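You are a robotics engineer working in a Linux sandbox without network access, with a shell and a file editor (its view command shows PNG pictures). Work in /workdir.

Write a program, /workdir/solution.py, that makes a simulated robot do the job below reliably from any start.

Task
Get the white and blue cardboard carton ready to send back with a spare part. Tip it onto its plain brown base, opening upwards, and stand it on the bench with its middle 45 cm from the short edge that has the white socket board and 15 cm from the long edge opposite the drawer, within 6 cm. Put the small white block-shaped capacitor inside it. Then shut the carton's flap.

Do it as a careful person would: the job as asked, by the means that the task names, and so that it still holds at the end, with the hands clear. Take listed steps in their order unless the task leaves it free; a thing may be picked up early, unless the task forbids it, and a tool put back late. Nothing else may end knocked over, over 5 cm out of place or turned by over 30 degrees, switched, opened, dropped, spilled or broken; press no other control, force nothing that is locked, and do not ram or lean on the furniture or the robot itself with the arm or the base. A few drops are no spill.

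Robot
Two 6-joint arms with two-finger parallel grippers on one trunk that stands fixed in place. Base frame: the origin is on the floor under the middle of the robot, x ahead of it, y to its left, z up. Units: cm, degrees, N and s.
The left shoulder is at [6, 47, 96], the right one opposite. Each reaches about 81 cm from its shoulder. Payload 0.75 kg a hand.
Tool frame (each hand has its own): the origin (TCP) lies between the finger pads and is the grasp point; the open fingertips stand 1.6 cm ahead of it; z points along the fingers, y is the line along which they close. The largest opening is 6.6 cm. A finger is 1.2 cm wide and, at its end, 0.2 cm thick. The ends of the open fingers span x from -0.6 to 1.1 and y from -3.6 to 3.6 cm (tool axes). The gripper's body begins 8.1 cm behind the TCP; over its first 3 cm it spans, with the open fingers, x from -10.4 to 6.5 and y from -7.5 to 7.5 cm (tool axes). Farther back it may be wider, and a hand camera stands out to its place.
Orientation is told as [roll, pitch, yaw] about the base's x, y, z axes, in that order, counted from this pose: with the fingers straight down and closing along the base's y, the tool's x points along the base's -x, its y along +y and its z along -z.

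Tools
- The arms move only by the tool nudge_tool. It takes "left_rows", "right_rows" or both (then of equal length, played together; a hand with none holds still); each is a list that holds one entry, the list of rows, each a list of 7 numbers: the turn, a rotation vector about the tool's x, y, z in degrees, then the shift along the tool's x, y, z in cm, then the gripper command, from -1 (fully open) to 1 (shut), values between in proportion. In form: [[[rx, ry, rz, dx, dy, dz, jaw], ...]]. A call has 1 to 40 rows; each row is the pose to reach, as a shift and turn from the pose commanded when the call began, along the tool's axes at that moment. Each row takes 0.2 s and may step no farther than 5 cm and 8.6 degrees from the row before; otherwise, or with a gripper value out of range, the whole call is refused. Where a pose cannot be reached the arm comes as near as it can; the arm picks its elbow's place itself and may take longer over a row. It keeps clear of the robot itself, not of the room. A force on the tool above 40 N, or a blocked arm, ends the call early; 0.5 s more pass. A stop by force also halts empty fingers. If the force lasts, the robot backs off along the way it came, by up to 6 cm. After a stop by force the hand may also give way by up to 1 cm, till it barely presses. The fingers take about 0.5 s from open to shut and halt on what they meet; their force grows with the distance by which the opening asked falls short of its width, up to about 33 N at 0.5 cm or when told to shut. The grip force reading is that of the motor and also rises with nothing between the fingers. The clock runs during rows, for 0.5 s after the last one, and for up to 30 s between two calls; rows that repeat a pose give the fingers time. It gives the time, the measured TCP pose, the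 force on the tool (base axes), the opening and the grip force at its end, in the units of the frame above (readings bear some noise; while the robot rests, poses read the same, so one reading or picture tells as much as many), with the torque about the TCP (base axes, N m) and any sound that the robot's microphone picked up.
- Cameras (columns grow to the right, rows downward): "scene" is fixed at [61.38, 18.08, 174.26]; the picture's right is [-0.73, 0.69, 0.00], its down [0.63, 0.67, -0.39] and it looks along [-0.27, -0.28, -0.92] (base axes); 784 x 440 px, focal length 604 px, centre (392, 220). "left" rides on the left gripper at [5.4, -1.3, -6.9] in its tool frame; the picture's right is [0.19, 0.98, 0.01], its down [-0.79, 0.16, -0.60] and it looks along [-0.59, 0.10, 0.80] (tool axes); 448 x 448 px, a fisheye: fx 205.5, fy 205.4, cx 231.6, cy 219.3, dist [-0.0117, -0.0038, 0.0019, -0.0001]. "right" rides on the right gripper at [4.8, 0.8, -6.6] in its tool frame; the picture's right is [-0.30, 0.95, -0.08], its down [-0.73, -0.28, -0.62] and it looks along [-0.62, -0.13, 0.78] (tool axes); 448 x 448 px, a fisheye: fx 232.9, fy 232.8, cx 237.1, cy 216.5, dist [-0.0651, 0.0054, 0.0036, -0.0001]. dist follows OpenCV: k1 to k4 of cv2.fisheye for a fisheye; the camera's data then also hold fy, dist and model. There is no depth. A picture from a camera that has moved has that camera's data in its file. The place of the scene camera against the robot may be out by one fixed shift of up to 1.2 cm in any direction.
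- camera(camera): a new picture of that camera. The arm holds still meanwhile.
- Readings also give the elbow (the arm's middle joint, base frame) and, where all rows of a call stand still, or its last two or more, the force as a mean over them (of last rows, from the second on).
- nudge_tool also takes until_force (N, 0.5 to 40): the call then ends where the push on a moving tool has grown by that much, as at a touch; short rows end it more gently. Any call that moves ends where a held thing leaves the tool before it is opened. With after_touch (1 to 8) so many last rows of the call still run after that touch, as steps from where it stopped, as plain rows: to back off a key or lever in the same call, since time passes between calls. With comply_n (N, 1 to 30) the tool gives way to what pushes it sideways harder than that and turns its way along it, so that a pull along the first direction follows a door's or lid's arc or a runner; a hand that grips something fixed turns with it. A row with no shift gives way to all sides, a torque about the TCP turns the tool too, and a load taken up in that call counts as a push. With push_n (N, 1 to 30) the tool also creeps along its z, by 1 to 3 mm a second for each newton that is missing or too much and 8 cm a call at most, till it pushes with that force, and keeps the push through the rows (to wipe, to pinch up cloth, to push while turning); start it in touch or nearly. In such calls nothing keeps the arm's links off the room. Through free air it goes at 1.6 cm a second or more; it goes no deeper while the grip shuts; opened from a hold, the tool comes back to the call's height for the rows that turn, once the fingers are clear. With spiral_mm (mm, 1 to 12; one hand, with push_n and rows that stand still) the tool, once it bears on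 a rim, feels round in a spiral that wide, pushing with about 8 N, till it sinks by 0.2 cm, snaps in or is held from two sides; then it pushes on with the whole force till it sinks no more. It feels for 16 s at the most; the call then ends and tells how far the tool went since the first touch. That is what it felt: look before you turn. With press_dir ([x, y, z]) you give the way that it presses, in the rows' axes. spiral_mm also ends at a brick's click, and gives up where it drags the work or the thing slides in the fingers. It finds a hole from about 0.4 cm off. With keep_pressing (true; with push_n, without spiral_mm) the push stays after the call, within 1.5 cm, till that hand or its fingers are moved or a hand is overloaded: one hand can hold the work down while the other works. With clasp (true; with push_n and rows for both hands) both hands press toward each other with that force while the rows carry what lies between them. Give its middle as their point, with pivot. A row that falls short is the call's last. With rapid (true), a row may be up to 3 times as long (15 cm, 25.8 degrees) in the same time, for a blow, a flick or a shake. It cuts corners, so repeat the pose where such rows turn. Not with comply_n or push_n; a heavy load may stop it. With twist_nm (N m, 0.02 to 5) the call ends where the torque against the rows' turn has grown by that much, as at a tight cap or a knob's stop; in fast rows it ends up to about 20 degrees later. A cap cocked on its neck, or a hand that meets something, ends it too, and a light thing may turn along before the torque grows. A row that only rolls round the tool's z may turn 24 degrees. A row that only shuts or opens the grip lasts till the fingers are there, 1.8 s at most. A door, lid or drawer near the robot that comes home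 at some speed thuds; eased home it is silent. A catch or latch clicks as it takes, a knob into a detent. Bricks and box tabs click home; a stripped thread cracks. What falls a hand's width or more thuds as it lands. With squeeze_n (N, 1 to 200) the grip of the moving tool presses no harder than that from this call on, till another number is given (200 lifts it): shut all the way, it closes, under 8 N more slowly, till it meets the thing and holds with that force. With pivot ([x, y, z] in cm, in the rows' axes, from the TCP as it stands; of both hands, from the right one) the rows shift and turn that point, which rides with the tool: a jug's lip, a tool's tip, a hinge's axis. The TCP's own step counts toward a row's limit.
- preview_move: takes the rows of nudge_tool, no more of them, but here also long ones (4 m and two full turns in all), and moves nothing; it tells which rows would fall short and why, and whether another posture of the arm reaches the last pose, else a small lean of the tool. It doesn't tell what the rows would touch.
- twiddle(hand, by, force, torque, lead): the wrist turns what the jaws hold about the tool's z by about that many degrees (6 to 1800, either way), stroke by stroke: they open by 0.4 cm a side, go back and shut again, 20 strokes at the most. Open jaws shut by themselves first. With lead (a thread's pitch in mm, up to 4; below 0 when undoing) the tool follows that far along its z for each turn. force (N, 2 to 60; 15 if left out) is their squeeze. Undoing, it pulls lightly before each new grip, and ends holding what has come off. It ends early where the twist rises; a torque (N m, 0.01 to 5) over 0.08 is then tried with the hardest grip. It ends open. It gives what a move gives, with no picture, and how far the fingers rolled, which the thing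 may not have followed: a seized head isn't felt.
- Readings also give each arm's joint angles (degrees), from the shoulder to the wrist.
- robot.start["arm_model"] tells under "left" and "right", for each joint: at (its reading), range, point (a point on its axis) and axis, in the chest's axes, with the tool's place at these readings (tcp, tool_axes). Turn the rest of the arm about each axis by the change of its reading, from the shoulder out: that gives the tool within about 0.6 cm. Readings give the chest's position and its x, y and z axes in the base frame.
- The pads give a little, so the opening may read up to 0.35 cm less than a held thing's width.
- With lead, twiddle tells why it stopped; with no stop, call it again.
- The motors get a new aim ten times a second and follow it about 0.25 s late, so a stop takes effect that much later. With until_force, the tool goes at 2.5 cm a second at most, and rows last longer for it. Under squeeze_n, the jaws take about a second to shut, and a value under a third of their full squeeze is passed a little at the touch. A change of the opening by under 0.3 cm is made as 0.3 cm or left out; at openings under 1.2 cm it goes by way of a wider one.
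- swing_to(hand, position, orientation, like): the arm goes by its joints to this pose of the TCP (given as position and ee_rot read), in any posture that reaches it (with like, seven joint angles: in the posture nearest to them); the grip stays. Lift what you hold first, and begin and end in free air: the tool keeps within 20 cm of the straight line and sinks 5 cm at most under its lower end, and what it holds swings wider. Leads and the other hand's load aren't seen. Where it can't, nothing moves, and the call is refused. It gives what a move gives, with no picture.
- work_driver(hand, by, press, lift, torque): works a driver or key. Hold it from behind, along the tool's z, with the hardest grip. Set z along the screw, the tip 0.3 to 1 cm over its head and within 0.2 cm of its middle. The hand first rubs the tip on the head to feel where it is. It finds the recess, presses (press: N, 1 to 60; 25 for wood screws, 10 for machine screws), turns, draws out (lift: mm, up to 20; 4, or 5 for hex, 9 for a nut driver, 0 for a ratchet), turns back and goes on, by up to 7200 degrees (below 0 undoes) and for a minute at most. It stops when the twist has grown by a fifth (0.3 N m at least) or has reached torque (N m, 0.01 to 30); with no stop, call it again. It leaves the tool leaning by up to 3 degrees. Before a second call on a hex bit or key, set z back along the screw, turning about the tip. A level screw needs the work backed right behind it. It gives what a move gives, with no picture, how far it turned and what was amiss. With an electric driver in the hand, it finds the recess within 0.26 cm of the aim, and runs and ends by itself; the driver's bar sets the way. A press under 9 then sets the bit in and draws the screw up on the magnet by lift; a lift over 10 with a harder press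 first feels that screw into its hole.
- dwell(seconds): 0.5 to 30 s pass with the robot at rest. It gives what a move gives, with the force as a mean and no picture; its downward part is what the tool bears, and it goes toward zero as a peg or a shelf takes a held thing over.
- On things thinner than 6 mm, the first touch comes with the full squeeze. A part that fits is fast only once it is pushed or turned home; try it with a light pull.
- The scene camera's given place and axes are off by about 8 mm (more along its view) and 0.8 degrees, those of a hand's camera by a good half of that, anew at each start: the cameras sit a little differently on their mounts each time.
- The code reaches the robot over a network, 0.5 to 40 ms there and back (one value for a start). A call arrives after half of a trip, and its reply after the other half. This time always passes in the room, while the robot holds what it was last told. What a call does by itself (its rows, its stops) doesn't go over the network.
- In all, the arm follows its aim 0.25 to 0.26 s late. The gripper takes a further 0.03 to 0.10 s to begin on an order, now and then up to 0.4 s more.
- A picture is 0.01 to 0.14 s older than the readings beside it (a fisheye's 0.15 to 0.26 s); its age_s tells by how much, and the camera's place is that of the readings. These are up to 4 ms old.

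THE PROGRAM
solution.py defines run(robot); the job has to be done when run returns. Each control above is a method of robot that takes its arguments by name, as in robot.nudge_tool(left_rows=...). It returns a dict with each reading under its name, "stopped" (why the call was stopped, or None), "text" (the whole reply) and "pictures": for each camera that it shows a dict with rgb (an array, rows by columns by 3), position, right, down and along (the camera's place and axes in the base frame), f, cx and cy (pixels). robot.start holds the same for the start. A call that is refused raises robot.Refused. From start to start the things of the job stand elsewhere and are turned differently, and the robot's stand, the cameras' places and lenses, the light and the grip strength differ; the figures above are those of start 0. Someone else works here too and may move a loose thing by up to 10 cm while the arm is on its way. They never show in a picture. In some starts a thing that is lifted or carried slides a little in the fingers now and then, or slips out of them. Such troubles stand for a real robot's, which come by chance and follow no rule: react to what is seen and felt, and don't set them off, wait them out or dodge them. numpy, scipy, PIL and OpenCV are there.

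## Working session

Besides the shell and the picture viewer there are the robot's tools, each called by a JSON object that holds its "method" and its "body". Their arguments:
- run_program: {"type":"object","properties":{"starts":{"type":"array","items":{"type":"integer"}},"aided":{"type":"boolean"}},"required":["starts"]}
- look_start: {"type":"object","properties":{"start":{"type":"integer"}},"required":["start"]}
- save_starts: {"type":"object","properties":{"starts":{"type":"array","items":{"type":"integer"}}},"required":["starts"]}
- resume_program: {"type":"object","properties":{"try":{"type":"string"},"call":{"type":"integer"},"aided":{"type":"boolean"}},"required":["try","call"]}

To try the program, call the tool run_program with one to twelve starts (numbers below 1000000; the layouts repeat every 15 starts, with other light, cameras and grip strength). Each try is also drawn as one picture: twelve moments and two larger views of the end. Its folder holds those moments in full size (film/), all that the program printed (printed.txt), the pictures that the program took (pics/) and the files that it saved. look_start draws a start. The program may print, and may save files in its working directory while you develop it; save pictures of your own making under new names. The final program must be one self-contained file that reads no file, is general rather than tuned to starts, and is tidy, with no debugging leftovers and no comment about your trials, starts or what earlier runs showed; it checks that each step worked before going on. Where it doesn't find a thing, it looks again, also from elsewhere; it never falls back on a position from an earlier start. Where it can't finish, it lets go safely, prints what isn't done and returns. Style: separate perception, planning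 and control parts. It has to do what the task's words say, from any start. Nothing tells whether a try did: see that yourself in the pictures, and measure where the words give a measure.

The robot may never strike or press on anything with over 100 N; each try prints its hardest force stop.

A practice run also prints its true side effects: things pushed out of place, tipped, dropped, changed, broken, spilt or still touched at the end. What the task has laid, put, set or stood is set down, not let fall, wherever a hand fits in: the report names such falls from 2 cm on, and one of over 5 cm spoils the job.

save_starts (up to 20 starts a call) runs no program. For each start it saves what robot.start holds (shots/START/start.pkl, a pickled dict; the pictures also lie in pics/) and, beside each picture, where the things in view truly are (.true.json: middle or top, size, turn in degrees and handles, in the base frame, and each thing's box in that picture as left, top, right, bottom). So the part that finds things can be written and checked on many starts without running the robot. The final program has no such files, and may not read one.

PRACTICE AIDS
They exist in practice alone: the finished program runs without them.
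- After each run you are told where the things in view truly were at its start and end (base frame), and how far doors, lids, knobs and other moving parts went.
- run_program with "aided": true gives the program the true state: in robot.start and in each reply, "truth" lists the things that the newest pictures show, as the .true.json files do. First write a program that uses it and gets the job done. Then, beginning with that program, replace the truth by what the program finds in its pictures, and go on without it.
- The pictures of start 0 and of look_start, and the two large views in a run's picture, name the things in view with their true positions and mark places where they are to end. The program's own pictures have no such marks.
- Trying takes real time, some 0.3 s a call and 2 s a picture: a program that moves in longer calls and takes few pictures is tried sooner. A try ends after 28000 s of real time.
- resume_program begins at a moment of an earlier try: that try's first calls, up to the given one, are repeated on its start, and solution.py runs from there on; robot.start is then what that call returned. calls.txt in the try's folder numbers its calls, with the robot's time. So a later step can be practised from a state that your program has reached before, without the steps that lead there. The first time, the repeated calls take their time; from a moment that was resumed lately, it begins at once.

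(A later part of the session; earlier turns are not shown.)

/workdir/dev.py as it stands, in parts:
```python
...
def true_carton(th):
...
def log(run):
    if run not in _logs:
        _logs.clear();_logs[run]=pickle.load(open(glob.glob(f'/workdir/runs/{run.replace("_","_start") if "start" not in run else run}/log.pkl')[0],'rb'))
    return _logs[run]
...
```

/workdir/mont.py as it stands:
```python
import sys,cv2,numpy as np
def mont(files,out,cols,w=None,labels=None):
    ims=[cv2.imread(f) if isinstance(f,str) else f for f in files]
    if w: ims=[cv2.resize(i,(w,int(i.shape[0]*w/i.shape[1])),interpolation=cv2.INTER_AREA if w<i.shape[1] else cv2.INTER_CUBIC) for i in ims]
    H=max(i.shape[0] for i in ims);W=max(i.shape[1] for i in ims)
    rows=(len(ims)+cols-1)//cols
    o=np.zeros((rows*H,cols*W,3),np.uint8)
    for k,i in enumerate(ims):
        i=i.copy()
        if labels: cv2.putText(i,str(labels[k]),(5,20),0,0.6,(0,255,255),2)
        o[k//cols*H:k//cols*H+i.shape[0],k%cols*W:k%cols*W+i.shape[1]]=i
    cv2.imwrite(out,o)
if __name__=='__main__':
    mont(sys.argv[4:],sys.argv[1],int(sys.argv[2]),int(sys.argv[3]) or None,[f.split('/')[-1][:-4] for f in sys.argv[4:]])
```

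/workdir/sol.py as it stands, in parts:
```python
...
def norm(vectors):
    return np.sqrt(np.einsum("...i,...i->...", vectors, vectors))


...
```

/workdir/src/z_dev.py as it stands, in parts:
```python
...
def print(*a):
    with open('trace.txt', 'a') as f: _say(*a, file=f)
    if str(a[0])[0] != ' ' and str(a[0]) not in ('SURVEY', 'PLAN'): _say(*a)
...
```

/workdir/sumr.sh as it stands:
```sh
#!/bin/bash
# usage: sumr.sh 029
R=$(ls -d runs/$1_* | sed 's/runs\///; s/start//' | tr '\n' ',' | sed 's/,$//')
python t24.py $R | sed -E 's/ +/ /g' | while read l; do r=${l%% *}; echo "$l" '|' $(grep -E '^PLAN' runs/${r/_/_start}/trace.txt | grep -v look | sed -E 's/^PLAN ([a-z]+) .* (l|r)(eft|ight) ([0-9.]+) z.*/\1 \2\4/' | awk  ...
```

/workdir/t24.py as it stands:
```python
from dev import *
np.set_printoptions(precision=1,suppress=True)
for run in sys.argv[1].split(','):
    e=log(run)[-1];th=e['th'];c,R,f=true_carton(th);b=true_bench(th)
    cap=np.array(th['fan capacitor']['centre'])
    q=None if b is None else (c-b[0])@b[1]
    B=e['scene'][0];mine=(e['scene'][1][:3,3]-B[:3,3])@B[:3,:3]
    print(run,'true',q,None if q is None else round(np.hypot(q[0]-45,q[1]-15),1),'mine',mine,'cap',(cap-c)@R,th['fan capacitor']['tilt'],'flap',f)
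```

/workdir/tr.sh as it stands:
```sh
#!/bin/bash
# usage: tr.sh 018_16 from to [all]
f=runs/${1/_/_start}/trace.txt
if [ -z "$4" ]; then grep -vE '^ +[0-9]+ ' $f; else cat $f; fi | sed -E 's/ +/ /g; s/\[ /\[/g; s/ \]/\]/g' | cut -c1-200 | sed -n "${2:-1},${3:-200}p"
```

{"method": "run_program", "body": {"starts": [240,241,242,243,244,245], "aided": true}}

```text
start 240: the program ran to its end; ended at 317 s after 184 calls; force stops 0; side effects: none; picture: runs/031_start240/film.png
truly, at the start (base frame, cm): torch carton middle [37.2, 11.6, 80.2], turned 96.0 degrees; bench back strip top [39.4, -37.0, 76.8], turned 96.0 degrees; fan capacitor middle [27.9, -1.7, 77.6], turned 67.0 degrees; torch carton top [37.2, 11.6, 76.9], turned 96.0 degrees; carton flap middle [37.7, 5.9, 89.1], turned to 98.0 degrees (shut 0.0, open 150.0); plastic cup middle [35.8, 22.8, 81.3], turned 131.0 degrees
truly, at the end (base frame, cm): torch carton middle [37.5, -12.7, 80.2], turned 176.0 degrees; bench back strip top [39.4, -37.0, 76.8], turned 96.0 degrees; carton flap middle [37.1, -12.7, 83.6], turned to -0.0 degrees (shut 0.0, open 150.0)
truly, parts that move: carton flap turns from 0 (shut) to 150 (open) degrees: 98 at the start, -0 to 113.4 on the way, -0 at the end; iron mains switch turns from -12 (shut) to 12 (open) degrees: -12 at the start, -12 to -12 on the way, -12 at the end; combination pliers jaw turns from 0 (shut) to 38 (open) degrees: 3 at the start, 3 to 3 on the way, 3 at the end
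Setback: the carton is not where it was seen.
The carton stands packed and shut at its place.
real 340

start 241: the program ran to its end; ended at 363 s after 225 calls; force stops 0; side effects: none; picture: runs/031_start241/film.png
truly, at the start (base frame, cm): torch carton middle [49.8, 63.4, 81.3], turned 124.0 degrees; bench back strip top [77.4, 35.8, 76.2], turned 140.0 degrees; fan capacitor middle [38.9, 54.2, 77.1], turned -2.0 degrees; torch carton top [47.9, 66.2, 81.3], turned 124.0 degrees; carton flap middle [54.8, 56.1, 77.4], turned to 79.7 degrees (shut 0.0, open 150.0)
truly, at the end (base frame, cm): torch carton middle [60.7, 54.9, 79.7], turned 96.0 degrees; bench back strip top [77.4, 35.8, 76.2], turned 140.0 degrees; torch carton top [60.7, 54.9, 76.4], turned 96.0 degrees; carton flap middle [60.7, 55.3, 83.1], turned to -0.0 degrees (shut 0.0, open 150.0)
truly, parts that move: carton flap turns from 0 (shut) to 150 (open) degrees: 79.7 at the start, -0 to 130.3 on the way, -0 at the end; iron mains switch turns from -12 (shut) to 12 (open) degrees: -12 at the start, -12 to -12 on the way, -12 at the end
Setback: the carton is not where it was seen.
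The carton stands packed and shut at its place.
real 387

start 242: the program ran to its end; ended at 356 s after 215 calls; force stops 0; side effects: none; picture: runs/031_start242/film.png
truly, at the start (base frame, cm): torch carton middle [47.4, 4.4, 80.0], turned 135.0 degrees; bench back strip top [80.0, -31.6, 76.6], turned 135.0 degrees; fan capacitor middle [42.2, -7.0, 77.4], turned -131.0 degrees; torch carton top [47.4, 4.4, 76.7], turned 135.0 degrees; carton flap middle [49.7, 2.1, 88.6], turned to 71.3 degrees (shut 0.0, open 150.0); plastic cup middle [42.7, 15.2, 81.1], turned 164.0 degrees
truly, at the end (base frame, cm): torch carton middle [62.8, -15.5, 80.0], turned 134.0 degrees; bench back strip top [80.0, -31.6, 76.6], turned 135.0 degrees; carton flap middle [62.5, -15.2, 83.4], turned to -0.0 degrees (shut 0.0, open 150.0)
truly, parts that move: carton flap turns from 0 (shut) to 150 (open) degrees: 71.3 at the start, -0 to 133.9 on the way, -0 at the end; iron mains switch turns from -12 (shut) to 12 (open) degrees: -12 at the start, -12 to -12 on the way, -12 at the end
The carton stands packed and shut at its place.
real 380

start 243: the program ran to its end; ended at 356 s after 202 calls; force stops 0; side effects: none; picture: runs/031_start243/film.png
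truly, at the start (base frame, cm): torch carton middle [40.1, 8.5, 82.4], turned 73.0 degrees; bench back strip top [37.1, -31.9, 76.9], turned 91.0 degrees; fan capacitor middle [28.9, 4.2, 77.8], turned -28.0 degrees; torch carton top [41.1, 11.6, 81.9], turned 73.0 degrees; carton flap middle [37.4, -0.5, 79.8], turned to 80.5 degrees (shut 0.0, open 150.0); plastic cup middle [43.9, 22.0, 81.4], turned 34.0 degrees
truly, at the end (base frame, cm): torch carton middle [39.8, -5.9, 80.4], turned 147.0 degrees; bench back strip top [37.1, -31.9, 76.9], turned 91.0 degrees; fan capacitor middle [41.3, -7.7, 78.0], turned 136.0 degrees; torch carton top [39.8, -5.9, 77.1], turned 147.0 degrees; carton flap middle [39.5, -5.7, 83.8], turned to -0.0 degrees (shut 0.0, open 150.0)
truly, parts that move: carton flap turns from 0 (shut) to 150 (open) degrees: 80.5 at the start, -0 to 150 on the way, -0 at the end; iron mains switch turns from -12 (shut) to 12 (open) degrees: -12 at the start, -12 to -12 on the way, -12 at the end
Setback: the carton is not where it was seen.
The carton stands packed and shut at its place.
real 362

start 244: the program ran to its end; ended at 376 s after 218 calls; force stops 0; side effects: none; picture: runs/031_start244/film.png
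truly, at the start (base frame, cm): torch carton middle [41.4, 4.6, 78.4], turned 91.0 degrees; bench back strip top [40.0, -44.0, 75.0], turned 91.0 degrees; fan capacitor middle [31.8, -1.5, 75.9], turned 108.0 degrees; torch carton top [41.4, 4.6, 75.1], turned 91.0 degrees; carton flap middle [41.5, 1.5, 87.0], turned to 70.1 degrees (shut 0.0, open 150.0); plastic cup middle [45.1, 14.4, 79.5], turned 89.0 degrees
truly, at the end (base frame, cm): torch carton middle [39.5, -19.1, 78.4], turned -131.0 degrees; bench back strip top [40.0, -44.0, 75.0], turned 91.0 degrees; carton flap middle [39.2, -19.4, 81.9], turned to -0.0 degrees (shut 0.0, open 150.0)
truly, parts that move: carton flap turns from 0 (shut) to 150 (open) degrees: 70.1 at the start, -0 to 119.3 on the way, -0 at the end; iron mains switch turns from -12 (shut) to 12 (open) degrees: -12 at the start, -12 to -12 on the way, -12 at the end
Setback: the capacitor is not where it was seen.
The carton stands packed and shut at its place.
real 384

start 245: the program ran to its end; ended at 293 s after 155 calls; force stops 0; side effects: none; picture: runs/031_start245/film.png
truly, at the start (base frame, cm): torch carton middle [55.1, -5.0, 80.6], turned 133.0 degrees; bench back strip top [80.5, -36.0, 75.6], turned 134.0 degrees; fan capacitor middle [45.8, -15.4, 76.4], turned -31.0 degrees; torch carton top [52.8, -2.6, 80.6], turned 133.0 degrees; carton flap middle [61.2, -11.5, 76.4], turned to 82.2 degrees (shut 0.0, open 150.0); plastic cup middle [46.3, 9.3, 80.1], turned 143.0 degrees
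truly, at the end (base frame, cm): torch carton middle [59.4, -12.9, 79.0], turned 165.0 degrees; bench back strip top [80.5, -36.0, 75.6], turned 134.0 degrees; fan capacitor middle [61.4, -14.2, 76.6], turned 170.0 degrees; torch carton top [59.4, -12.9, 75.7], turned 165.0 degrees; carton flap middle [66.4, -14.8, 87.4], turned to 115.0 degrees (shut 0.0, open 150.0)
truly, parts that move: carton flap turns from 0 (shut) to 150 (open) degrees: 82.2 at the start, 82.2 to 115 on the way, 115 at the end; iron mains switch turns from -12 (shut) to 12 (open) degrees: -12 at the start, -12 to -12 on the way, -12 at the end
Setback: no safe way was found to shut the flap.
Setback: no safe way was found to shut the flap.
Setback: no safe way was found to shut the flap.
Setback: no safe way was found to shut the flap.
Setback: no safe way was found to shut the flap.
Setback: no safe way was found to shut the flap.
Setback: no safe way was found to shut the flap.
Setback: no safe way was found to shut the flap.
Setback: no safe way was found to shut the flap.
Setback: no safe way was found to shut the flap.
Setback: no safe way was found to shut the flap.
Setback: no safe way was found to shut the flap.
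Not done: the flap is not shut.
real 351
```

```bash
cd /workdir && ./sumr.sh 031 | cut -c1-200; ./tr.sh 031_245 1 40 | grep -v look | cut -c1-190 | head -24; echo;  ./tr.sh 031_243 1 60 | grep -v look | cut -c1-190
```

```text
031_240 true [43.6 13. 3.4] 2.5 mine [43.3 12.3 3.5] cap [-3.4 -8.2 -2.4] 0 flap -0.0 | carry l4.8 carry l4.0
031_241 true [42.9 16.2 3.5] 2.4 mine [41.7 16.8 3.5] cap [-2.1 4.9 -2.4] 0 flap -0.0 | carry l5.4 carry l0.7 carry l0.9 carry l0.3
031_242 true [44.5 11.5 3.4] 3.5 mine [44. 11.8 3.5] cap [ 2.9 -1. -2.4] 0 flap -0.0 | carry r4.3 carry r0.4 carry r0.7
031_243 true [42.1 15.5 3.5] 3.0 mine [41.3 16. 3.5] cap [-2.3 0.7 -2.4] 0 flap -0.0 | carry l6.4 carry l0.8
031_244 true [43.1 12.2 3.4] 3.4 mine [42.1 12.8 3.5] cap [-2.2 -0.3 -2.4] 0 flap -0.0 | carry l5.6 carry r2.2 carry r1.9
031_245 true [36.7 13.2 3.4] 8.5 mine [35.8 13.5 3.5] cap [-2.3 0.7 -2.4] 0 flap 115.0 | carry r5.4
 refit 2 [100. 85. 99. 92.] [54.5 -4.3 82.5] tilt 90.3 flap 90.2 | true low 75.6 tilt 89.7 flap 82.2 err [0.4 0.4 -0.5][-0.6 0.7 1.9] mis [2. 0.7 -2.2] [-0.2 0.4 0.9]
 bench 2 (array([24.2, 4.2, 77.4]), np.float64(0.35))
 cap 2 1.37 True [46.3 -15. 78.3] [0. 0. 1.] err [1.1 -0.3 -0.] yaw 7 tilt 0
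 cap 4 1.53 True [45.7 -15.1 78.3] [0. 0. 1.] err [0.4 -0.4 0.2] yaw -5 tilt 0
SURVEY 4 [54.6 -4.3 82.3] tilt 90.0 flap 85.4 | true low 75.6 tilt 89.7 flap 82.2 err [0.2 0.2 0.7][-0.5 0.7 1.7] bench 77.4 miss 11.9 cup [10.6 19.8] filled False
PLAN carry the carton right 5.4 z [-0.1 -0.7 -0.7]
 refit 6 [100. 98. 98. 85.] [54.5 -4.3 82.4] tilt 90.2 flap 83.2 | true low 75.6 tilt 89.7 flap 82.2 err [0.3 0.4 -0.5][-0.6 0.7 1.8] mis [0.7 3.4 -2.1] [-0.7 0.6 1.4]
 refit 8 [100. 93. 99. 66.] [54.5 -4.3 82.4] tilt 90.4 flap 83.3 | true low 75.6 tilt 89.7 flap 82.2 err [0.4 0.6 -0.5][-0.6 0.7 1.8] mis [0.5 3.4 -2.2] [-0.7 0.7 1.6]
 refit 10 [84. 87. 99. 44.] [54. -4.1 82.4] tilt 90.3 flap 82.9 | true low 75.5 tilt 89.1 flap 82.4 err [0.8 0.8 -1.8][1.3 2.7 1.8] mis [0.3 3. -3.7] [1.1 2.7 1.7]
 refit 12 [87. 72. 97. 44.] [54. -4.1 82.4] tilt 90.1 flap 83.9 | true low 75.5 tilt 89.1 flap 82.4 err [0.7 0.7 -0.9][1.3 2.7 1.8] mis [0. 3.2 -2.1] [1.4 2.8 1.7]
 refit 14 [86. 80. 100. 74. 99. 26.] [53.1 -7.4 86.3] tilt 78.0 flap 87.7 | true low 78.9 tilt 78.3 flap 92.8 err [0.4 -0.7 -0.4][-0.7 0.4 1.8] mis [0.1 3.3 -1.2] [-0.5 0.7 1.7]
 refit 16 [80. 64. 99. 72. 100. 26.] [58.5 -13.2 84.4] tilt 1.1 flap 93.7 | true low 79.2 tilt 0.6 flap 92.9 err [0.4 -0.3 -0.4][-0.7 0.5 1.7] mis [1.1 2.6 -3.1] [-0.4 0.6 1.7]
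 refit 18 [100. 73. 100. 73. 100. 25.] [58.5 -12.8 82.9] tilt 0.1 flap 93.2 | true low 77.7 tilt 0.6 flap 92.9 err [0.5 0.1 -0.5][-0.7 0.5 1.7] mis [1.3 2.8 -3.2] [-0.4 0.6 1.7]
 cap 19 1.34 True [45.7 -15.1 78.3] [0. 0. 1.] err [0.6 -0.2 0.] yaw -5 tilt 0
SURVEY 19 [58.7 -12.4 80.8] tilt 0.2 flap 93.7 | true low 75.5 tilt 0.1 flap 93.3 err [0.2 0.2 -0.2][-0.7 0.5 1.8] bench 77.4 miss 3.5 cup [10.6 19.8] filled False
PLAN open the flap wider right 0.5 z [-0.6 -0.3 -0.7]
 refit 21 [100. 46. 100. 85.] [58.6 -12.4 80.8] tilt 0.1 flap 94.2 | true low 75.5 tilt 0.1 flap 93.3 err [0. 0.1 -0.2][-0.8 0.5 1.8] mis [3.1 1.7 -2.7] [-0.4 0.4 1.7]
 refit 23 [100. 45. 100. 74.] [58.6 -12.4 80.8] tilt 0.1 flap 94.1 | true low 75.5 tilt 0.1 flap 93.3 err [0.1 0.1 -0.2][-0.8 0.5 1.8] mis [3.1 1.5 -2.6] [-0.5 0.4 1.7]
 refit 25 [100. 58. 100. 63.] [58.7 -12.4 80.8] tilt 0.2 flap 94.1 | true low 75.5 tilt 0.1 flap 93.3 err [0.2 0. -0.1][-0.7 0.5 1.8] mis [3. 1.4 -2.7] [-0.5 0.5 1.8]
 cap 27 1.47 True [45.7 -15.1 78.3] [0. 0. 1.] err [1.1 -0.8 0.1] yaw -5 tilt 0
SURVEY 27 [58.2 -11.9 80.8] tilt 0.1 flap 117.4 | true low 75.5 tilt 0.1 flap 114.9 err [0.1 0.1 -0.][-1.2 1. 1.8] bench 77.4 miss 4.2 cup [10.6 19.4] filled False
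 drop 77.1
 drop 0.5
PLAN take the capacitor right 0.0 z [0.2 0. -1.]

 refit 2 [100. 100. 100. 98.] [40.1 9.5 82.7] tilt 80.3 flap 81.1 | true low 76.9 tilt 80.8 flap 80.5 err [-0.7 -0.5 -0.1][-0. 1. 0.3] mis [-1. -2.2 -0.1] [0.4 0.5 0.1]
 bench 2 (array([22.9, 35.8, 77.1]), np.float64(0.23))
 cap 2 1.18 True [29.4 4.6 78.] [0. 0. 1.] err [0.5 -0.6 -0.1] yaw 4 tilt 0
 cap 4 1.34 True [29.5 4.8 78.] [0. 0. 1.] err [0.6 -0.4 -0.1] yaw 4 tilt 0
SURVEY 4 [40.1 9.4 82.7] tilt 80.8 flap 81.3 | true low 76.9 tilt 80.8 flap 80.5 err [0.2 1. 0.2][-0. 0.9 0.3] bench 77.1 miss 12.3 cup [13.4 20.6] filled False
PLAN carry the carton left 6.4 z [-0.1 -0.7 -0.7]
 refit 6 [100. 89. 98. 85.] [40.1 9.5 82.7] tilt 80.2 flap 81.0 | true low 76.9 tilt 80.8 flap 80.5 err [-0.7 -0.3 0.][-0. 1. 0.3] mis [-0.7 -0.8 -3.1] [-0.6 -0.2 0.5]
 refit 8 [100. 75. 99. 76.] [40.1 9.5 82.7] tilt 80.5 flap 82.1 | true low 76.9 tilt 80.8 flap 80.5 err [-0.6 -0.6 -0.1][-0. 1. 0.3] mis [-0.8 -0.5 -3.1] [-0.5 -0.3 0.6]
 refit 10 [100. 68. 98. 50.] [40.1 9.5 82.7] tilt 80.4 flap 80.6 | true low 76.9 tilt 80.8 flap 80.5 err [-0.7 -0.5 -0.1][-0. 1. 0.3] mis [-0.6 -0.3 -3.] [-0.6 -0.3 0.6]
 refit 12 [100. 64. 96. 42.] [40.1 9.5 82.7] tilt 80.8 flap 82.0 | true low 76.9 tilt 80.8 flap 80.5 err [-0.2 -0.8 -0.1][0. 1. 0.3] mis [-0.2 -0.3 -3.1] [-0.5 -0.4 0.4]
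 refit 14 [97. 57. 100. 55. 98. 34.] [39.1 9.7 86.6] tilt 80.6 flap 86.0 | true low 79.5 tilt 81.1 flap 85.0 err [-0.7 -0.7 -0.2][0. 1. 0.1] mis [-0.3 -0.7 -3.2] [-0.5 -0.3 0.4]
 refit 16 [97. 78. 98. 78. 97. 30.] [43.6 5.9 84.4] tilt 0.4 flap 86.0 | true low 80.7 tilt 0.6 flap 85.2 err [-0.2 -0.7 0.3][-0. 1. 0.2] mis [-0.7 -1.1 -3.3] [-0.5 -0.3 0.4]
 refit 18 [98. 75. 99. 75. 96. 29.] [43.7 6. 82.5] tilt 0.5 flap 85.8 | true low 78.6 tilt 1.2 flap 85.2 err [0.3 -0.7 0.4][0.1 1. 0.3] mis [-0.7 -0.7 -3.3] [-0.5 -0.3 0.4]
 cap 19 1.69 True [29.5 4.8 78.] [0. 0. 1.] err [0.6 -0.4 0.] yaw 4 tilt 0
SURVEY 19 [43.9 6. 80.5] tilt 0.1 flap 86.1 | true low 76.9 tilt 0.0 flap 85.2 err [0. 0.1 0.2][0. 1. 0.1] bench 77.1 miss 10.1 cup [13.4 20.6] filled False
PLAN carry the carton left 0.8 z [-0.2 0.3 -0.9]
 refit 21 [99. 99. 99. 85.] [43.9 6. 80.6] tilt 0.1 flap 86.1 | true low 76.9 tilt 0.0 flap 85.2 err [0.1 0.1 0.2][0. 1. 0.2] mis [-0. -2.7 -1.1] [0.1 0.6 -0.]
 refit 23 [99. 89. 99. 75.] [43.9 6. 80.5] tilt 0.1 flap 86.2 | true low 76.9 tilt 0.0 flap 85.2 err [-0. 0.1 0.2][0. 1. 0.1] mis [-0.2 -3. -0.8] [-0.1 0.6 -0.1]
 refit 25 [99. 83. 99. 49.] [43.9 6. 80.5] tilt 0.2 flap 86.1 | true low 76.9 tilt 0.0 flap 85.2 err [-0. 0.2 0.2][-0. 1. 0.1] mis [0. -2.8 -0.8] [-0.1 0.6 -0.]
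 refit 27 [99. 82. 98. 31.] [43.9 6. 80.6] tilt 0.2 flap 86.0 | true low 76.9 tilt 0.0 flap 85.2 err [-0. 0.2 0.2][0. 1. 0.2] mis [0.3 -3.1 -0.6] [-0.3 0.5 -0.]
 refit 29 [98. 79. 99. 81. 99. 16.] [43.2 5. 84.6] tilt 11.8 flap 84.9 | true low 79.7 tilt 12.2 flap 85.4 err [0.3 0.4 0.2][-0. 0.9 0.4] mis [-0.4 -3.1 -1.] [-0.3 0.4 -0.]
 refit 31 [94. 54. 100. 57. 96. 15.] [39.2 -2.8 84.] tilt 1.0 flap 85.6 | true low 80.3 tilt 1.4 flap 85.4 err [-0. 0.9 0.1][0. 0.9 0.1] mis [-1.2 -2.3 -1.] [-0.3 0.1 -0.]
 refit 33 [100. 55. 100. 55. 96. 14.] [39. -3. 82.8] tilt 0.5 flap 86.0 | true low 79.1 tilt 0.9 flap 85.4 err [-0.4 0.5 0.2][0.1 0.9 0.1] mis [-1.4 -2.1 -0.9] [-0.3 0.1 -0.]
 cap 35 1.63 True [29.5 4.8 78.] [0. 0. 1.] err [1.5 0.4 0.] yaw 4 tilt 0
SURVEY 35 [38.1 -3.7 80.5] tilt 0.1 flap 85.7 | true low 76.9 tilt 0.1 flap 85.4 err [-0.1 -0. -0.6][-0.9 0.2 0.1] bench 77.1 miss 1.2 cup [13.4 20.6] filled False
PLAN open the flap wider right 0.4 z [-0.4 -0.3 -0.8]
 refit 37 [100. 40. 99. 87.] [38.9 -3. 80.6] tilt 0.5 flap 86.1 | true low 76.9 tilt 0.1 flap 85.4 err [-0.5 0.1 0.5][-0.1 0.9 0.2] mis [3.9 2. -4.5] [0. 0.3 -0.2]
 refit 39 [100. 41. 100. 75.] [39. -3. 80.6] tilt 0.3 flap 86.0 | true low 76.9 tilt 0.1 flap 85.4 err [-0.4 -0. 0.3][0. 0.9 0.2] mis [4.6 2.5 -5.3] [0.2 0.1 -0.3]
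 refit 41 [100. 44. 100. 64.] [39.1 -3. 80.6] tilt 0.3 flap 85.5 | true low 76.9 tilt 0.1 flap 85.4 err [-0.3 0.1 0.1][0.1 0.9 0.2] mis [4.9 2.5 -5.7] [0.3 -0. -0.3]
 cap 42 1.61 True [29.5 4.8 78.] [0. 0. 1.] err [0.6 -0.4 -0.] yaw 4 tilt 0
SURVEY 42 [39. -2.9 80.6] tilt 0.1 flap 115.9 | true low 76.9 tilt 0.1 flap 113.8 err [-0.2 -0. 0.5][0. 1. 0.2] bench 77.1 miss 0.2 cup [13.4 20.6] filled False
 drop 0.3
 drop 0.3
PLAN take the capacitor left 0.0 z [0. 0. -1.]
 cap 43 1.83 True [29.6 4.9 78.] [0. 0. 1.] err [0.7 -0.3 -0.] yaw 4 tilt 0
 gauge 43 1.92 True [29.7 4.9 78.] [0. 0. 1.] err [0.8 -0.3 -0.] yaw 1 tilt 0
PLAN take the capacitor left 0.0 z [0. 0. -1.]
 cap 44 1.67 True [29.7 4.9 78.] [0. 0. 1.] err [0.8 -0.3 -0.] yaw 4 tilt 0
 gauge 44 1.75 True [29.9 4.9 77.7] [0. 0. 1.] err [0.9 -0.3 -0.3] yaw 1 tilt 0
PLAN take the capacitor left 0.0 z [0. 0. -1.]
 drop 0.3
PLAN reach into the carton left 0.3 z [-0.4 0. -0.9]
 refit 46 [99. 63. 98. 44.] [39. -3. 80.6] tilt 0.3 flap 115.6 | true low 76.9 tilt 0.1 flap 113.8 err [-0.2 0.2 0.9][-0. 0.9 0.2] mis [-1.1 -1.7 -1.2] [-0.1 -0. 0.7]
 refit 48 [99. 65. 98. 47.] [39.5 -3.4 80.6] tilt 0.5 flap 151.7 | true low 76.9 tilt 6.3 flap 150.0 err [-3.9 -4.3 -0.1][0.2 0.8 -0.3] mis [-4.3 -6.1 -2.3] [-0.2 -0.1 0.5]
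 refit 50 [99. 68. 100. 52.] [40.1 -4.8 80.6] tilt 0.3 flap 148.9 | true low 76.9 tilt 0.3 flap 149.9 err [-0.4 -0.3 -0.4][0.1 1. 0.2] mis [-1.8 -3. -2.4] [-0.1 0.3 0.7]
Setback: the carton is not where it was seen.
 cap 51 0.67 False [43.5 13. 78.9] [-1. 0. 0.] err [1.9 19.8 0.7] yaw -3 tilt 0
SURVEY 51 [40.1 -4.9 80.6] tilt 0.2 flap 150.3 | true low 76.9 tilt 0.3 flap 149.9 err [-0.3 -0.3 0.4][0.1 0.9 0.2] bench 77.1 miss 2.5 cup [13.4 20.6] filled False
 refit 53 [99. 83. 99. 91.] [40.1 -4.9 80.6] tilt 0.2 flap 150.3 | true low 76.9 tilt 0.3 flap 149.9 err [-0.4 -0.3 0.4][0.1 0.9 0.2] mis [-1.2 -2.9 -0.6] [0.1 0.2 0.6]
 cap 53 0.61 False [28.8 9.3 78.9] [-1. 0. 0.] err [-12.8 16.1 0.7] yaw -27 tilt 0
 pale 1.0
SURVEY 54 [40.1 -4.9 80.6] tilt 0.2 flap 150.4 | true low 76.9 tilt 0.3 flap 149.9 err [-0.3 -0.3 0.4][0.1 0.9 0.2] bench 77.1 miss 2.5 cup [13.4 20.6] filled True
PLAN shut the flap right 1.6 z [0.3 -0.6 -0.7]
 refit 56 [99. 100. 100. 100.] [40.1 -4.9 80.6] tilt 0.2 flap 151.0 | true low 76.9 tilt 0.3 flap 149.9 err [-0.1 -0.4 0.5][0.1 0.9 0.2] mis [3.1 3.9 -5.1] [0.5 0.2 0.8]
 refit 58 [99. 100. 100. 100.] [40.1 -4.9 80.6] tilt 0.2 flap 150.7 | true low 76.9 tilt 0.3 flap 149.9 err [-0.2 -0.4 0.4][0.1 0.9 0.2] mis [2.1 4.7 -4.3] [1.2 0.4 1.2]
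 refit 60 [99. 98. 99. 89.] [40.1 -4.9 80.6] tilt 0.2 flap 150.9 | true low 76.9 tilt 0.3 flap 149.9 err [-0.2 -0.4 0.4][0.1 0.9 0.2] mis [1.7 5.2 -4.3] [1.5 0.5 1.2]
```

```bash
cd /workdir && ./tr.sh 031_243 1 400 a | grep -n -A22 'PLAN reach into' | cut -c1-170; cat show.py | head -30; python show.py 031_243:45,46,47,48
```

```text
136:PLAN reach into the carton left 0.3 z [-0.4 0. -0.9]
137- 137 go.swing l 30 t 240.7 [35.4 -0.1 87.8] F [-6. 9. 1.] w 2.3 g 31.3 
138- 138 go.swing l 28 t 246.8 [40. -5.2 87.4] F [0. -1. 5.] w 2.3 g 31.4 
139- 139 settle.glide l 3 t 248.0 [40.1 -4.8 87.2] F [13. -25. -3.] w 2.3 g 31.0 
140- refit 46 [99. 63. 98. 44.] [39. -3. 80.6] tilt 0.3 flap 115.6 | true low 76.9 tilt 0.1 flap 113.8 err [-0.2 0.2 0.9][-0. 0.9 0.2] mis [-1.1 -1.7 -1.2] [-0.1 -0. 0.7]
141- 142 settle.glide l 3 t 249.6 [40. -4.9 88.] F [13. -22. -3.] w 2.3 g 30.8 
142- 143 settle.glide l 3 t 250.8 [39.8 -4.9 88.1] F [-12. 20. -2.] w 2.3 g 30.9 
143- 144 settle.glide l 8 t 252.9 [39.9 -5.3 83.2] F [2. -2. 6.] w 2.3 g 31.5 
144- refit 48 [99. 65. 98. 47.] [39.5 -3.4 80.6] tilt 0.5 flap 151.7 | true low 76.9 tilt 6.3 flap 150.0 err [-3.9 -4.3 -0.1][0.2 0.8 -0.3] mis [-4.3 -6.1 -2.3] [-0.2 -0.
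145- 147 settle.glide l 4 t 254.8 [40.1 -5.4 82.5] F [-15. 23. 1.] w 2.3 g 30.8 
146- 148 settle.glide l 3 t 255.9 [40.4 -5.4 83.1] F [-6. 9. -6.] w 2.3 g 31.2 
147- 149 touch.glide l 5 t 257.5 [40.7 -5.5 80.8] F [1. -5. 5.] w 2.3 g 31.1 
148- 150 touch.glide l 3 t 258.6 [40.7 -5.5 80.5] F [1. -4. 5.] w 2.3 g 31.6 
149- 151 touch.glide l 3 t 259.8 [40.7 -5.4 80.1] F [-6. 9. 4.] w 2.3 g 30.9 
150- 152 touch.glide l 3 t 260.9 [40.6 -5.4 79.8] F [-6. 10. 4.] w 2.3 g 30.2 
151- 153 touch.glide l 3 t 262.1 [40.7 -5.5 79.7] F [0. -1. 5.] w 2.3 g 31.1 
152- 154 touch.glide l 3 t 263.2 [40.7 -5.4 79.3] F [-2. 2. 5.] w 2.3 g 30.7 
153- 155 touch.glide l 3 t 264.4 [40.8 -5.4 78.9] F [-5. 7. 4.] w 2.3 g 30.5 
154- 156 touch.glide l 3 t 265.5 [40.7 -5.4 78.7] F [-9. 13. 5.] w 2.3 g 31.3 
155- 157 lay_in.grip l 3 t 266.8 [40.7 -5.4 78.6] F [-6. 7. 6.] w 3.29 g 0.0 
156- 158 lay_in.glide l 13 t 270.0 [40.6 -5.1 87.] F [5. -8. -7.] w 3.29 g 0.1 
157- refit 50 [99. 68. 100. 52.] [40.1 -4.8 80.6] tilt 0.3 flap 148.9 | true low 76.9 tilt 0.3 flap 149.9 err [-0.4 -0.3 -0.4][0.1 1. 0.2] mis [-1.8 -3. -2.4] [-0.1 0.3 0
158-Setback: the carton is not where it was seen.
from dev import *
import sol as S
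from mont import mont
ims=[];lab=[]
for a in sys.argv[1:]:
    run,ks=a.split(':');L=log(run)
    for k in ks.split(','):
        raw=k.endswith('r');k=int(k.rstrip('r'));e=L[k];v=log_view(S,e);lab.append(f'{run}:{k}')
        f=e.get('fit') or e.get('expected') or (L[min(k+1,len(L)-1)].get('fit')) or L[min(k+1,len(L)-1)]['scene'][1:3];c=S.Carton(*f[:2])
        if e['side'] and e.get('fit'): v.pose=f[2]@S.inverse(e['tool'])@v.pose
        if raw: ims.append(np.ascontiguousarray(e['pic']['rgb'][...,::-1]))
        elif e['side']: im=shown(v,2);draw_carton(S,v,c,im,k=2);ims.append(im)
        else: ims.append(crop_carton(S,v,c,448,40))
mont(ims,'v/a.png',min(4,len(ims)),380,lab)
```

View /workdir/v/a.png

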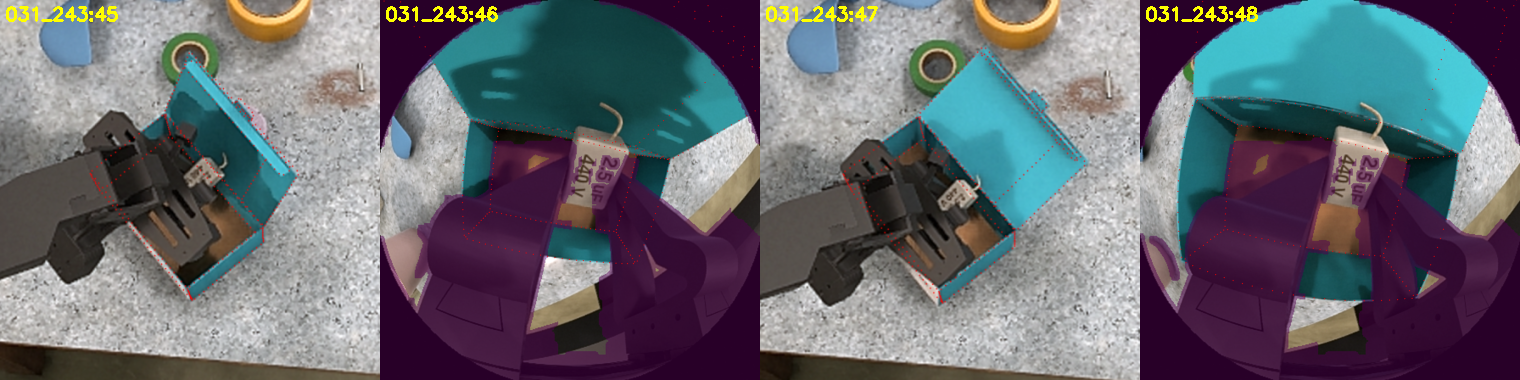

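```bash
cd /workdir && cat > t30.py <<'E'
from dev import *
import glob
np.set_printoptions(precision=1,suppress=True)
first=True
for d in sorted(glob.glob('runs/02[4-9]_start*')+glob.glob('runs/03*_start*')):
    run=d[5:].replace('start','')
    try: L=log(run)
    except Exception: continue
    E=[e for e in L if 'lay_in' in e['who'] and e['side'] and 'fan capacitor' in e['th']]
    if not E: continue
    if first: print(E[0]['th']['fan capacitor']); first=False
    o=[]
    for e in E[:3]:
        th=e['th'];c,R,f=true_carton(th);k=th['fan capacitor']
        y=np.radians(k['yaw']);ax=np.array([np.cos(y),np.sin(y),0])@R
        o.append(f"{(np.array(k['centre'])-c)@R} t{k['tilt']} f{f:.0f} ct{np.degrees(np.arccos(R[2,2])):.0f}")
    print(run,'ax',ax[:2],' | '.join(o),'moved %.1f'%np.linalg.norm(true_carton(E[0]['th'])[0]-true_carton(E[-1]['th'])[0]))
E
python t30.py | sed -E 's/ +/ /g; s/\[ /\[/g'
```

```text
{'name': 'fan capacitor', 'centre': [55.8, 50.7, 85.6], 'size': [5.3, 2.4, 1.8], 'yaw': -101.0, 'tilt': 21, 'foot_top_z': [83.7, 87.4]}
025_10 ax [-1. -0.] [-1.2 0.1 6. ] t21 f123 ct0 | [-0.8 -0.7 2.3] t22 f123 ct0 | [-0.9 -0.5 -2.4] t0 f123 ct0 moved 0.3
025_19 ax [1. -0.] [-2.4 0.2 8.4] t18 f124 ct1 | [-1.9 0.2 3.5] t18 f124 ct1 | [-2.2 0.3 -2.3] t0 f124 ct1 moved 0.0
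025_3 ax [1. 0.] [-2.5 -0.8 10.1] t39 f114 ct0 | [-2.8 -0.5 4.7] t40 f114 ct0 | [-2.1 -1.1 -2.3] t0 f114 ct1 moved 0.6
025_38 ax [1. -0.] [-2. 0.2 7. ] t10 f112 ct0 | [-2.1 0.2 2.7] t11 f112 ct0 | [-2.1 0.2 -2.4] t0 f112 ct0 moved 0.0
025_4 ax [1. 0.] [-1.7 0.9 7.6] t19 f113 ct0 | [-1.9 -0.1 3.5] t19 f113 ct0 | [-2.2 0.3 -2.4] t0 f113 ct0 moved 0.1
025_40 ax [1. 0.1] [-2.3 0.8 6.4] t24 f115 ct0 | [-2.4 0.2 3.3] t23 f115 ct0 | [-2.3 0.4 -2.3] t0 f115 ct0 moved 0.1
026_10 ax [-1. -0.] [-2. -0.1 5.1] t19 f126 ct0 | [-1.2 -0.3 1.8] t20 f126 ct0 | [-1.5 -0.3 -2.4] t0 f126 ct0 moved 0.0
026_24 ax [-1. -0.1] [-0.1 0.4 7. ] t33 f116 ct0 | [0.2 1. 4.3] t36 f116 ct0 | [-0.2 0.7 -2.4] t0 f116 ct0 moved 0.6
026_28 ax [-1. -0.] [-1.4 -0. 5.5] t14 f119 ct1 | [-0.7 -0.1 1.9] t13 f119 ct1 | [-0.8 -0.1 -2.3] t0 f119 ct1 moved 0.0
026_3 ax [1. 0.2] [-2.6 -0.4 7.5] t38 f115 ct1 | [-3.1 -0.4 5.2] t41 f115 ct1 | [-2.2 -1.2 -2.3] t0 f114 ct1 moved 0.9
026_36 ax [1. -0.] [-2.4 0.5 5.4] t18 f124 ct1 | [-2.2 -0.4 1.7] t19 f124 ct0 | [-2.3 -0.2 -2.4] t0 f124 ct0 moved 0.1
026_37 ax [-1. 0.] [-2.1 0.9 6.2] t29 f115 ct1 | [-1.4 -0.2 2.6] t29 f115 ct1 | [-2. 0.4 -2.3] t0 f115 ct1 moved 0.0
026_41 ax [-1. 0.] [-0.5 0.1 6.8] t42 f121 ct0 | [-1.3 0. 4.1] t44 f121 ct0 | [-1.3 0. -2.4] t0 f122 ct0 moved 0.0
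026_5 ax [1. 0.] [-0.3 -1.1 6.4] t27 f115 ct0 | [0.2 -0.6 3.8] t30 f115 ct0 | [0.2 -0.6 -2.4] t0 f115 ct0 moved 0.5
026_50 ax [1. 0.] [-1.6 -0.2 5.9] t21 f115 ct0 | [-2.3 -0.1 2.3] t22 f115 ct0 | [-2.2 -0.1 -2.4] t0 f116 ct0 moved 0.0
026_62 ax [-1. -0.] [0.1 -0.6 6.5] t30 f112 ct0 | [-0.5 -0.4 3. ] t31 f112 ct0 | [-0.5 -0.4 -2.4] t0 f112 ct0 moved 0.0
026_7 ax [1. -0.] [-1.6 1.6 4.8] t13 f116 ct0 | [-2.2 1.3 1.5] t13 f116 ct0 | [-2.3 1.1 -2.4] t0 f116 ct0 moved 0.1
026_78 ax [1. -0.] [0.4 -0.1 7.3] t34 f108 ct0 | [-1.3 -0.2 5.1] t38 f108 ct0 | [-1.9 -0.2 -2.4] t0 f108 ct0 moved 0.0
028_210 ax [1. -0.] [-2.4 0.8 7.3] t20 f114 ct0 | [-1.6 -0.6 4. ] t19 f114 ct0 | [-2.1 -0.6 -2.4] t0 f114 ct0 moved 0.0
028_211 ax [-1. 0.] [-0.4 0.3 6.7] t29 f116 ct1 | [0.8 0. 2.5] t29 f116 ct1 | [0.3 -0.1 -2.3] t0 f116 ct1 moved 0.0
028_212 ax [1. 0.] [-1.1 0.5 7.8] t34 f119 ct0 | [-1.1 0.6 4.6] t35 f119 ct0 | [-1.3 0.7 -2.4] t0 f120 ct0 moved 0.3
028_213 ax [1. -0.2] [-2.8 -0.5 9.9] t42 f111 ct0 | [-2.9 0. 6.3] t43 f111 ct0 | [-2.2 0. -2.3] t0 f111 ct0 moved 0.0
028_214 ax [1. -0.1] [-2.4 1.3 7.9] t59 f118 ct0 | [-2.2 -0.1 4.1] t59 f118 ct0 | [-2.7 0.5 -0.7] t47 f118 ct0 moved 0.0
028_215 ax [0.8 0.5] [-2.2 -0.7 6.7] t30 f113 ct0 | [-2.8 -1.2 4.7] t32 f113 ct0 | [-2.6 -1.7 -2.4] t0 f113 ct0 moved 0.0
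028_216 ax [1. 0.] [-2.2 0.7 8.1] t24 f112 ct0 | [-2. -0. 3.3] t21 f112 ct0 | [-2.3 -0.1 -2.4] t0 f112 ct0 moved 0.0
028_217 ax [1. -0.1] [-1.5 0.1 6. ] t18 f112 ct0 | [-1.2 0. 2. ] t15 f112 ct0 | [-1.8 0.2 -2.4] t0 f112 ct0 moved 0.0
028_218 ax [1. -0.1] [-3.1 1.4 7.3] t37 f117 ct1 | [-3.2 1.5 4.4] t40 f117 ct1 | [-2.1 1.4 -2.3] t0 f116 ct1 moved 0.4
028_219 ax [-1. -0.1] [0.3 0.8 5.8] t35 f118 ct0 | [-0.2 0.6 3.3] t38 f118 ct0 | [-0.6 0.3 -2.4] t0 f118 ct0 moved 0.1
028_221 ax [-1. 0.1] [-0.3 0.8 6.3] t43 f116 ct0 | [-1. 0.5 4.7] t46 f116 ct0 | [-1.2 0.3 -2.4] t0 f116 ct0 moved 0.0
029_220 ax [-1. -0.] [-1.7 -0.2 6.1] t16 f117 ct0 | [-1.2 -1.1 2.2] t15 f117 ct0 | [-1.5 -0.8 -2.4] t0 f117 ct0 moved 0.0
029_222 ax [-1. 0.] [-0.9 0.7 6.9] t30 f115 ct0 | [-1.2 -0.2 2.7] t29 f115 ct0 | [-1.5 0.1 -2.4] t0 f115 ct0 moved 0.0
029_223 ax [-1. -0.] [1. -0.1 7.4] t5 f109 ct0 | [-0.4 0.9 2.7] t5 f109 ct0 | [-0.6 0.8 -2.4] t0 f109 ct0 moved 0.0
029_224 ax [1. -0.] [-1.2 0.3 6.7] t26 f117 ct0 | [-0.8 0. 3.3] t27 f117 ct0 | [-1.1 0. -2.4] t0 f117 ct0 moved 0.1
029_225 ax [1. 0.2] [-1.6 0.3 7.8] t42 f130 ct0 | [-1.8 0.5 5.4] t44 f130 ct0 | [-2.3 -0.1 -2.4] t0 f130 ct0 moved 0.0
029_227 ax [-1. -0.] [0.5 0.4 7.1] t25 f130 ct0 | [0.4 0.6 3.3] t27 f130 ct0 | [0.3 0.3 -2.4] t0 f130 ct0 moved 0.2
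029_228 ax [1. 0.1] [-3.1 -0.5 6.8] t40 f108 ct0 | [-2.6 0.2 4.8] t44 f108 ct0 | [-2.2 -0.1 -2.4] t0 f108 ct0 moved 0.6
029_229 ax [-1. 0.] [-1.2 -0.4 6.6] t15 f115 ct0 | [-0.2 0.1 2.9] t14 f115 ct0 | [-0.6 0.3 -2.4] t0 f115 ct0 moved 0.0
029_230 ax [1. 0.2] [-3.5 -0.9 6.4] t37 f122 ct0 | [-3.5 -1. 4.4] t40 f122 ct0 | [-2.3 -1.1 -2.3] t0 f121 ct0 moved 1.0
029_235 ax [-1. 0.] [-1.8 0.2 6.1] t22 f122 ct1 | [-1.2 0.1 1.4] t22 f122 ct1 | [-1.5 0.2 -2.3] t0 f122 ct1 moved 0.0
029_250 ax [-1. 0.] [-1.2 0.3 5.3] t19 f120 ct0 | [-0.9 -0.1 2.4] t20 f120 ct0 | [-1.1 0. -2.3] t0 f120 ct0 moved 0.0
030_222 ax [-1. 0.] [-0.8 -0.5 6.6] t30 f116 ct0 | [-1. -1.2 2.9] t29 f116 ct0 | [-1.2 -1. -2.4] t0 f116 ct0 moved 0.0
030_226 ax [1. -0.] [-2.2 0.9 6.6] t21 f116 ct0 | [-2.6 0.6 3.6] t22 f116 ct1 | [-2.2 0.6 -2.4] t0 f115 ct0 moved 0.7
030_231 ax [1. 0.] [-2.6 0.2 6.7] t21 f118 ct0 | [-2.3 0.1 2. ] t21 f118 ct0 | [-2.2 0.2 -2.3] t0 f118 ct0 moved 0.8
030_232 ax [1. 0.1] [-3.2 -0. 7.1] t15 f109 ct0 | [-2.5 -0.4 3.5] t16 f108 ct1 | [-2.3 -0.4 -2.4] t0 f108 ct0 moved 1.7
030_233 ax [1. 0.1] [-2.8 -0.2 10.2] t39 f116 ct0 | [-1.6 1. 5.5] t38 f116 ct0 | [-2.2 0.1 -2.4] t0 f116 ct0 moved 0.1
030_234 ax [-1. -0.1] [-1.6 -0.3 7.7] t43 f111 ct1 | [-1.3 -0.1 4.1] t43 f111 ct1 | [-1.7 0. -2.3] t0 f112 ct1 moved 0.4
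030_236 ax [1. 0.2] [-0. 1.2 8.4] t112 f109 ct0 | [-1.2 0.6 4.2] t113 f109 ct0 | [-0.2 0.9 -2. ] t90 f109 ct0 moved 0.1
030_250 ax [-1. 0.] [-1.3 0.1 5.5] t19 f125 ct0 | [-0.9 -0.2 2.6] t19 f125 ct0 | [-1.1 0. -2.3] t0 f125 ct0 moved 0.1
031_240 ax [0. 1.] [-2.3 -0.3 6.2] t31 f113 ct0 | [-2.8 0. 2. ] t31 f113 ct0 | [-3.2 -0.4 -2.4] t0 f113 ct0 moved 0.0
031_241 ax [1. -0.] [-3.2 0.3 5.7] t21 f130 ct0 | [-2.3 -0.1 2.8] t21 f130 ct0 | [-2.3 -0.1 -2.4] t0 f130 ct0 moved 0.9
031_242 ax [1. 0.] [-0.7 -0.1 7.3] t29 f133 ct0 | [-1.3 -0.6 3.5] t30 f133 ct0 | [-1.6 -1. -2.4] t0 f134 ct0 moved 0.2
031_243 ax [1. -0.2] [-3.6 1. 7.2] t26 f114 ct0 | [-3. 1.5 3. ] t28 f150 ct6 | [-2.3 0.8 -2.4] t0 f150 ct0 moved 2.1
031_244 ax [1. -0.] [-2.3 -0.5 7.9] t34 f119 ct0 | [-1.6 -0.3 3. ] t34 f119 ct0 | [-2.1 -0.2 -2.4] t0 f119 ct0 moved 0.0
031_245 ax [1. 0.1] [-1.6 0.3 7.6] t35 f115 ct0 | [-2.2 0.4 3.9] t36 f115 ct0 | [-2.3 0.7 -2.4] t0 f115 ct0 moved 0.0
```

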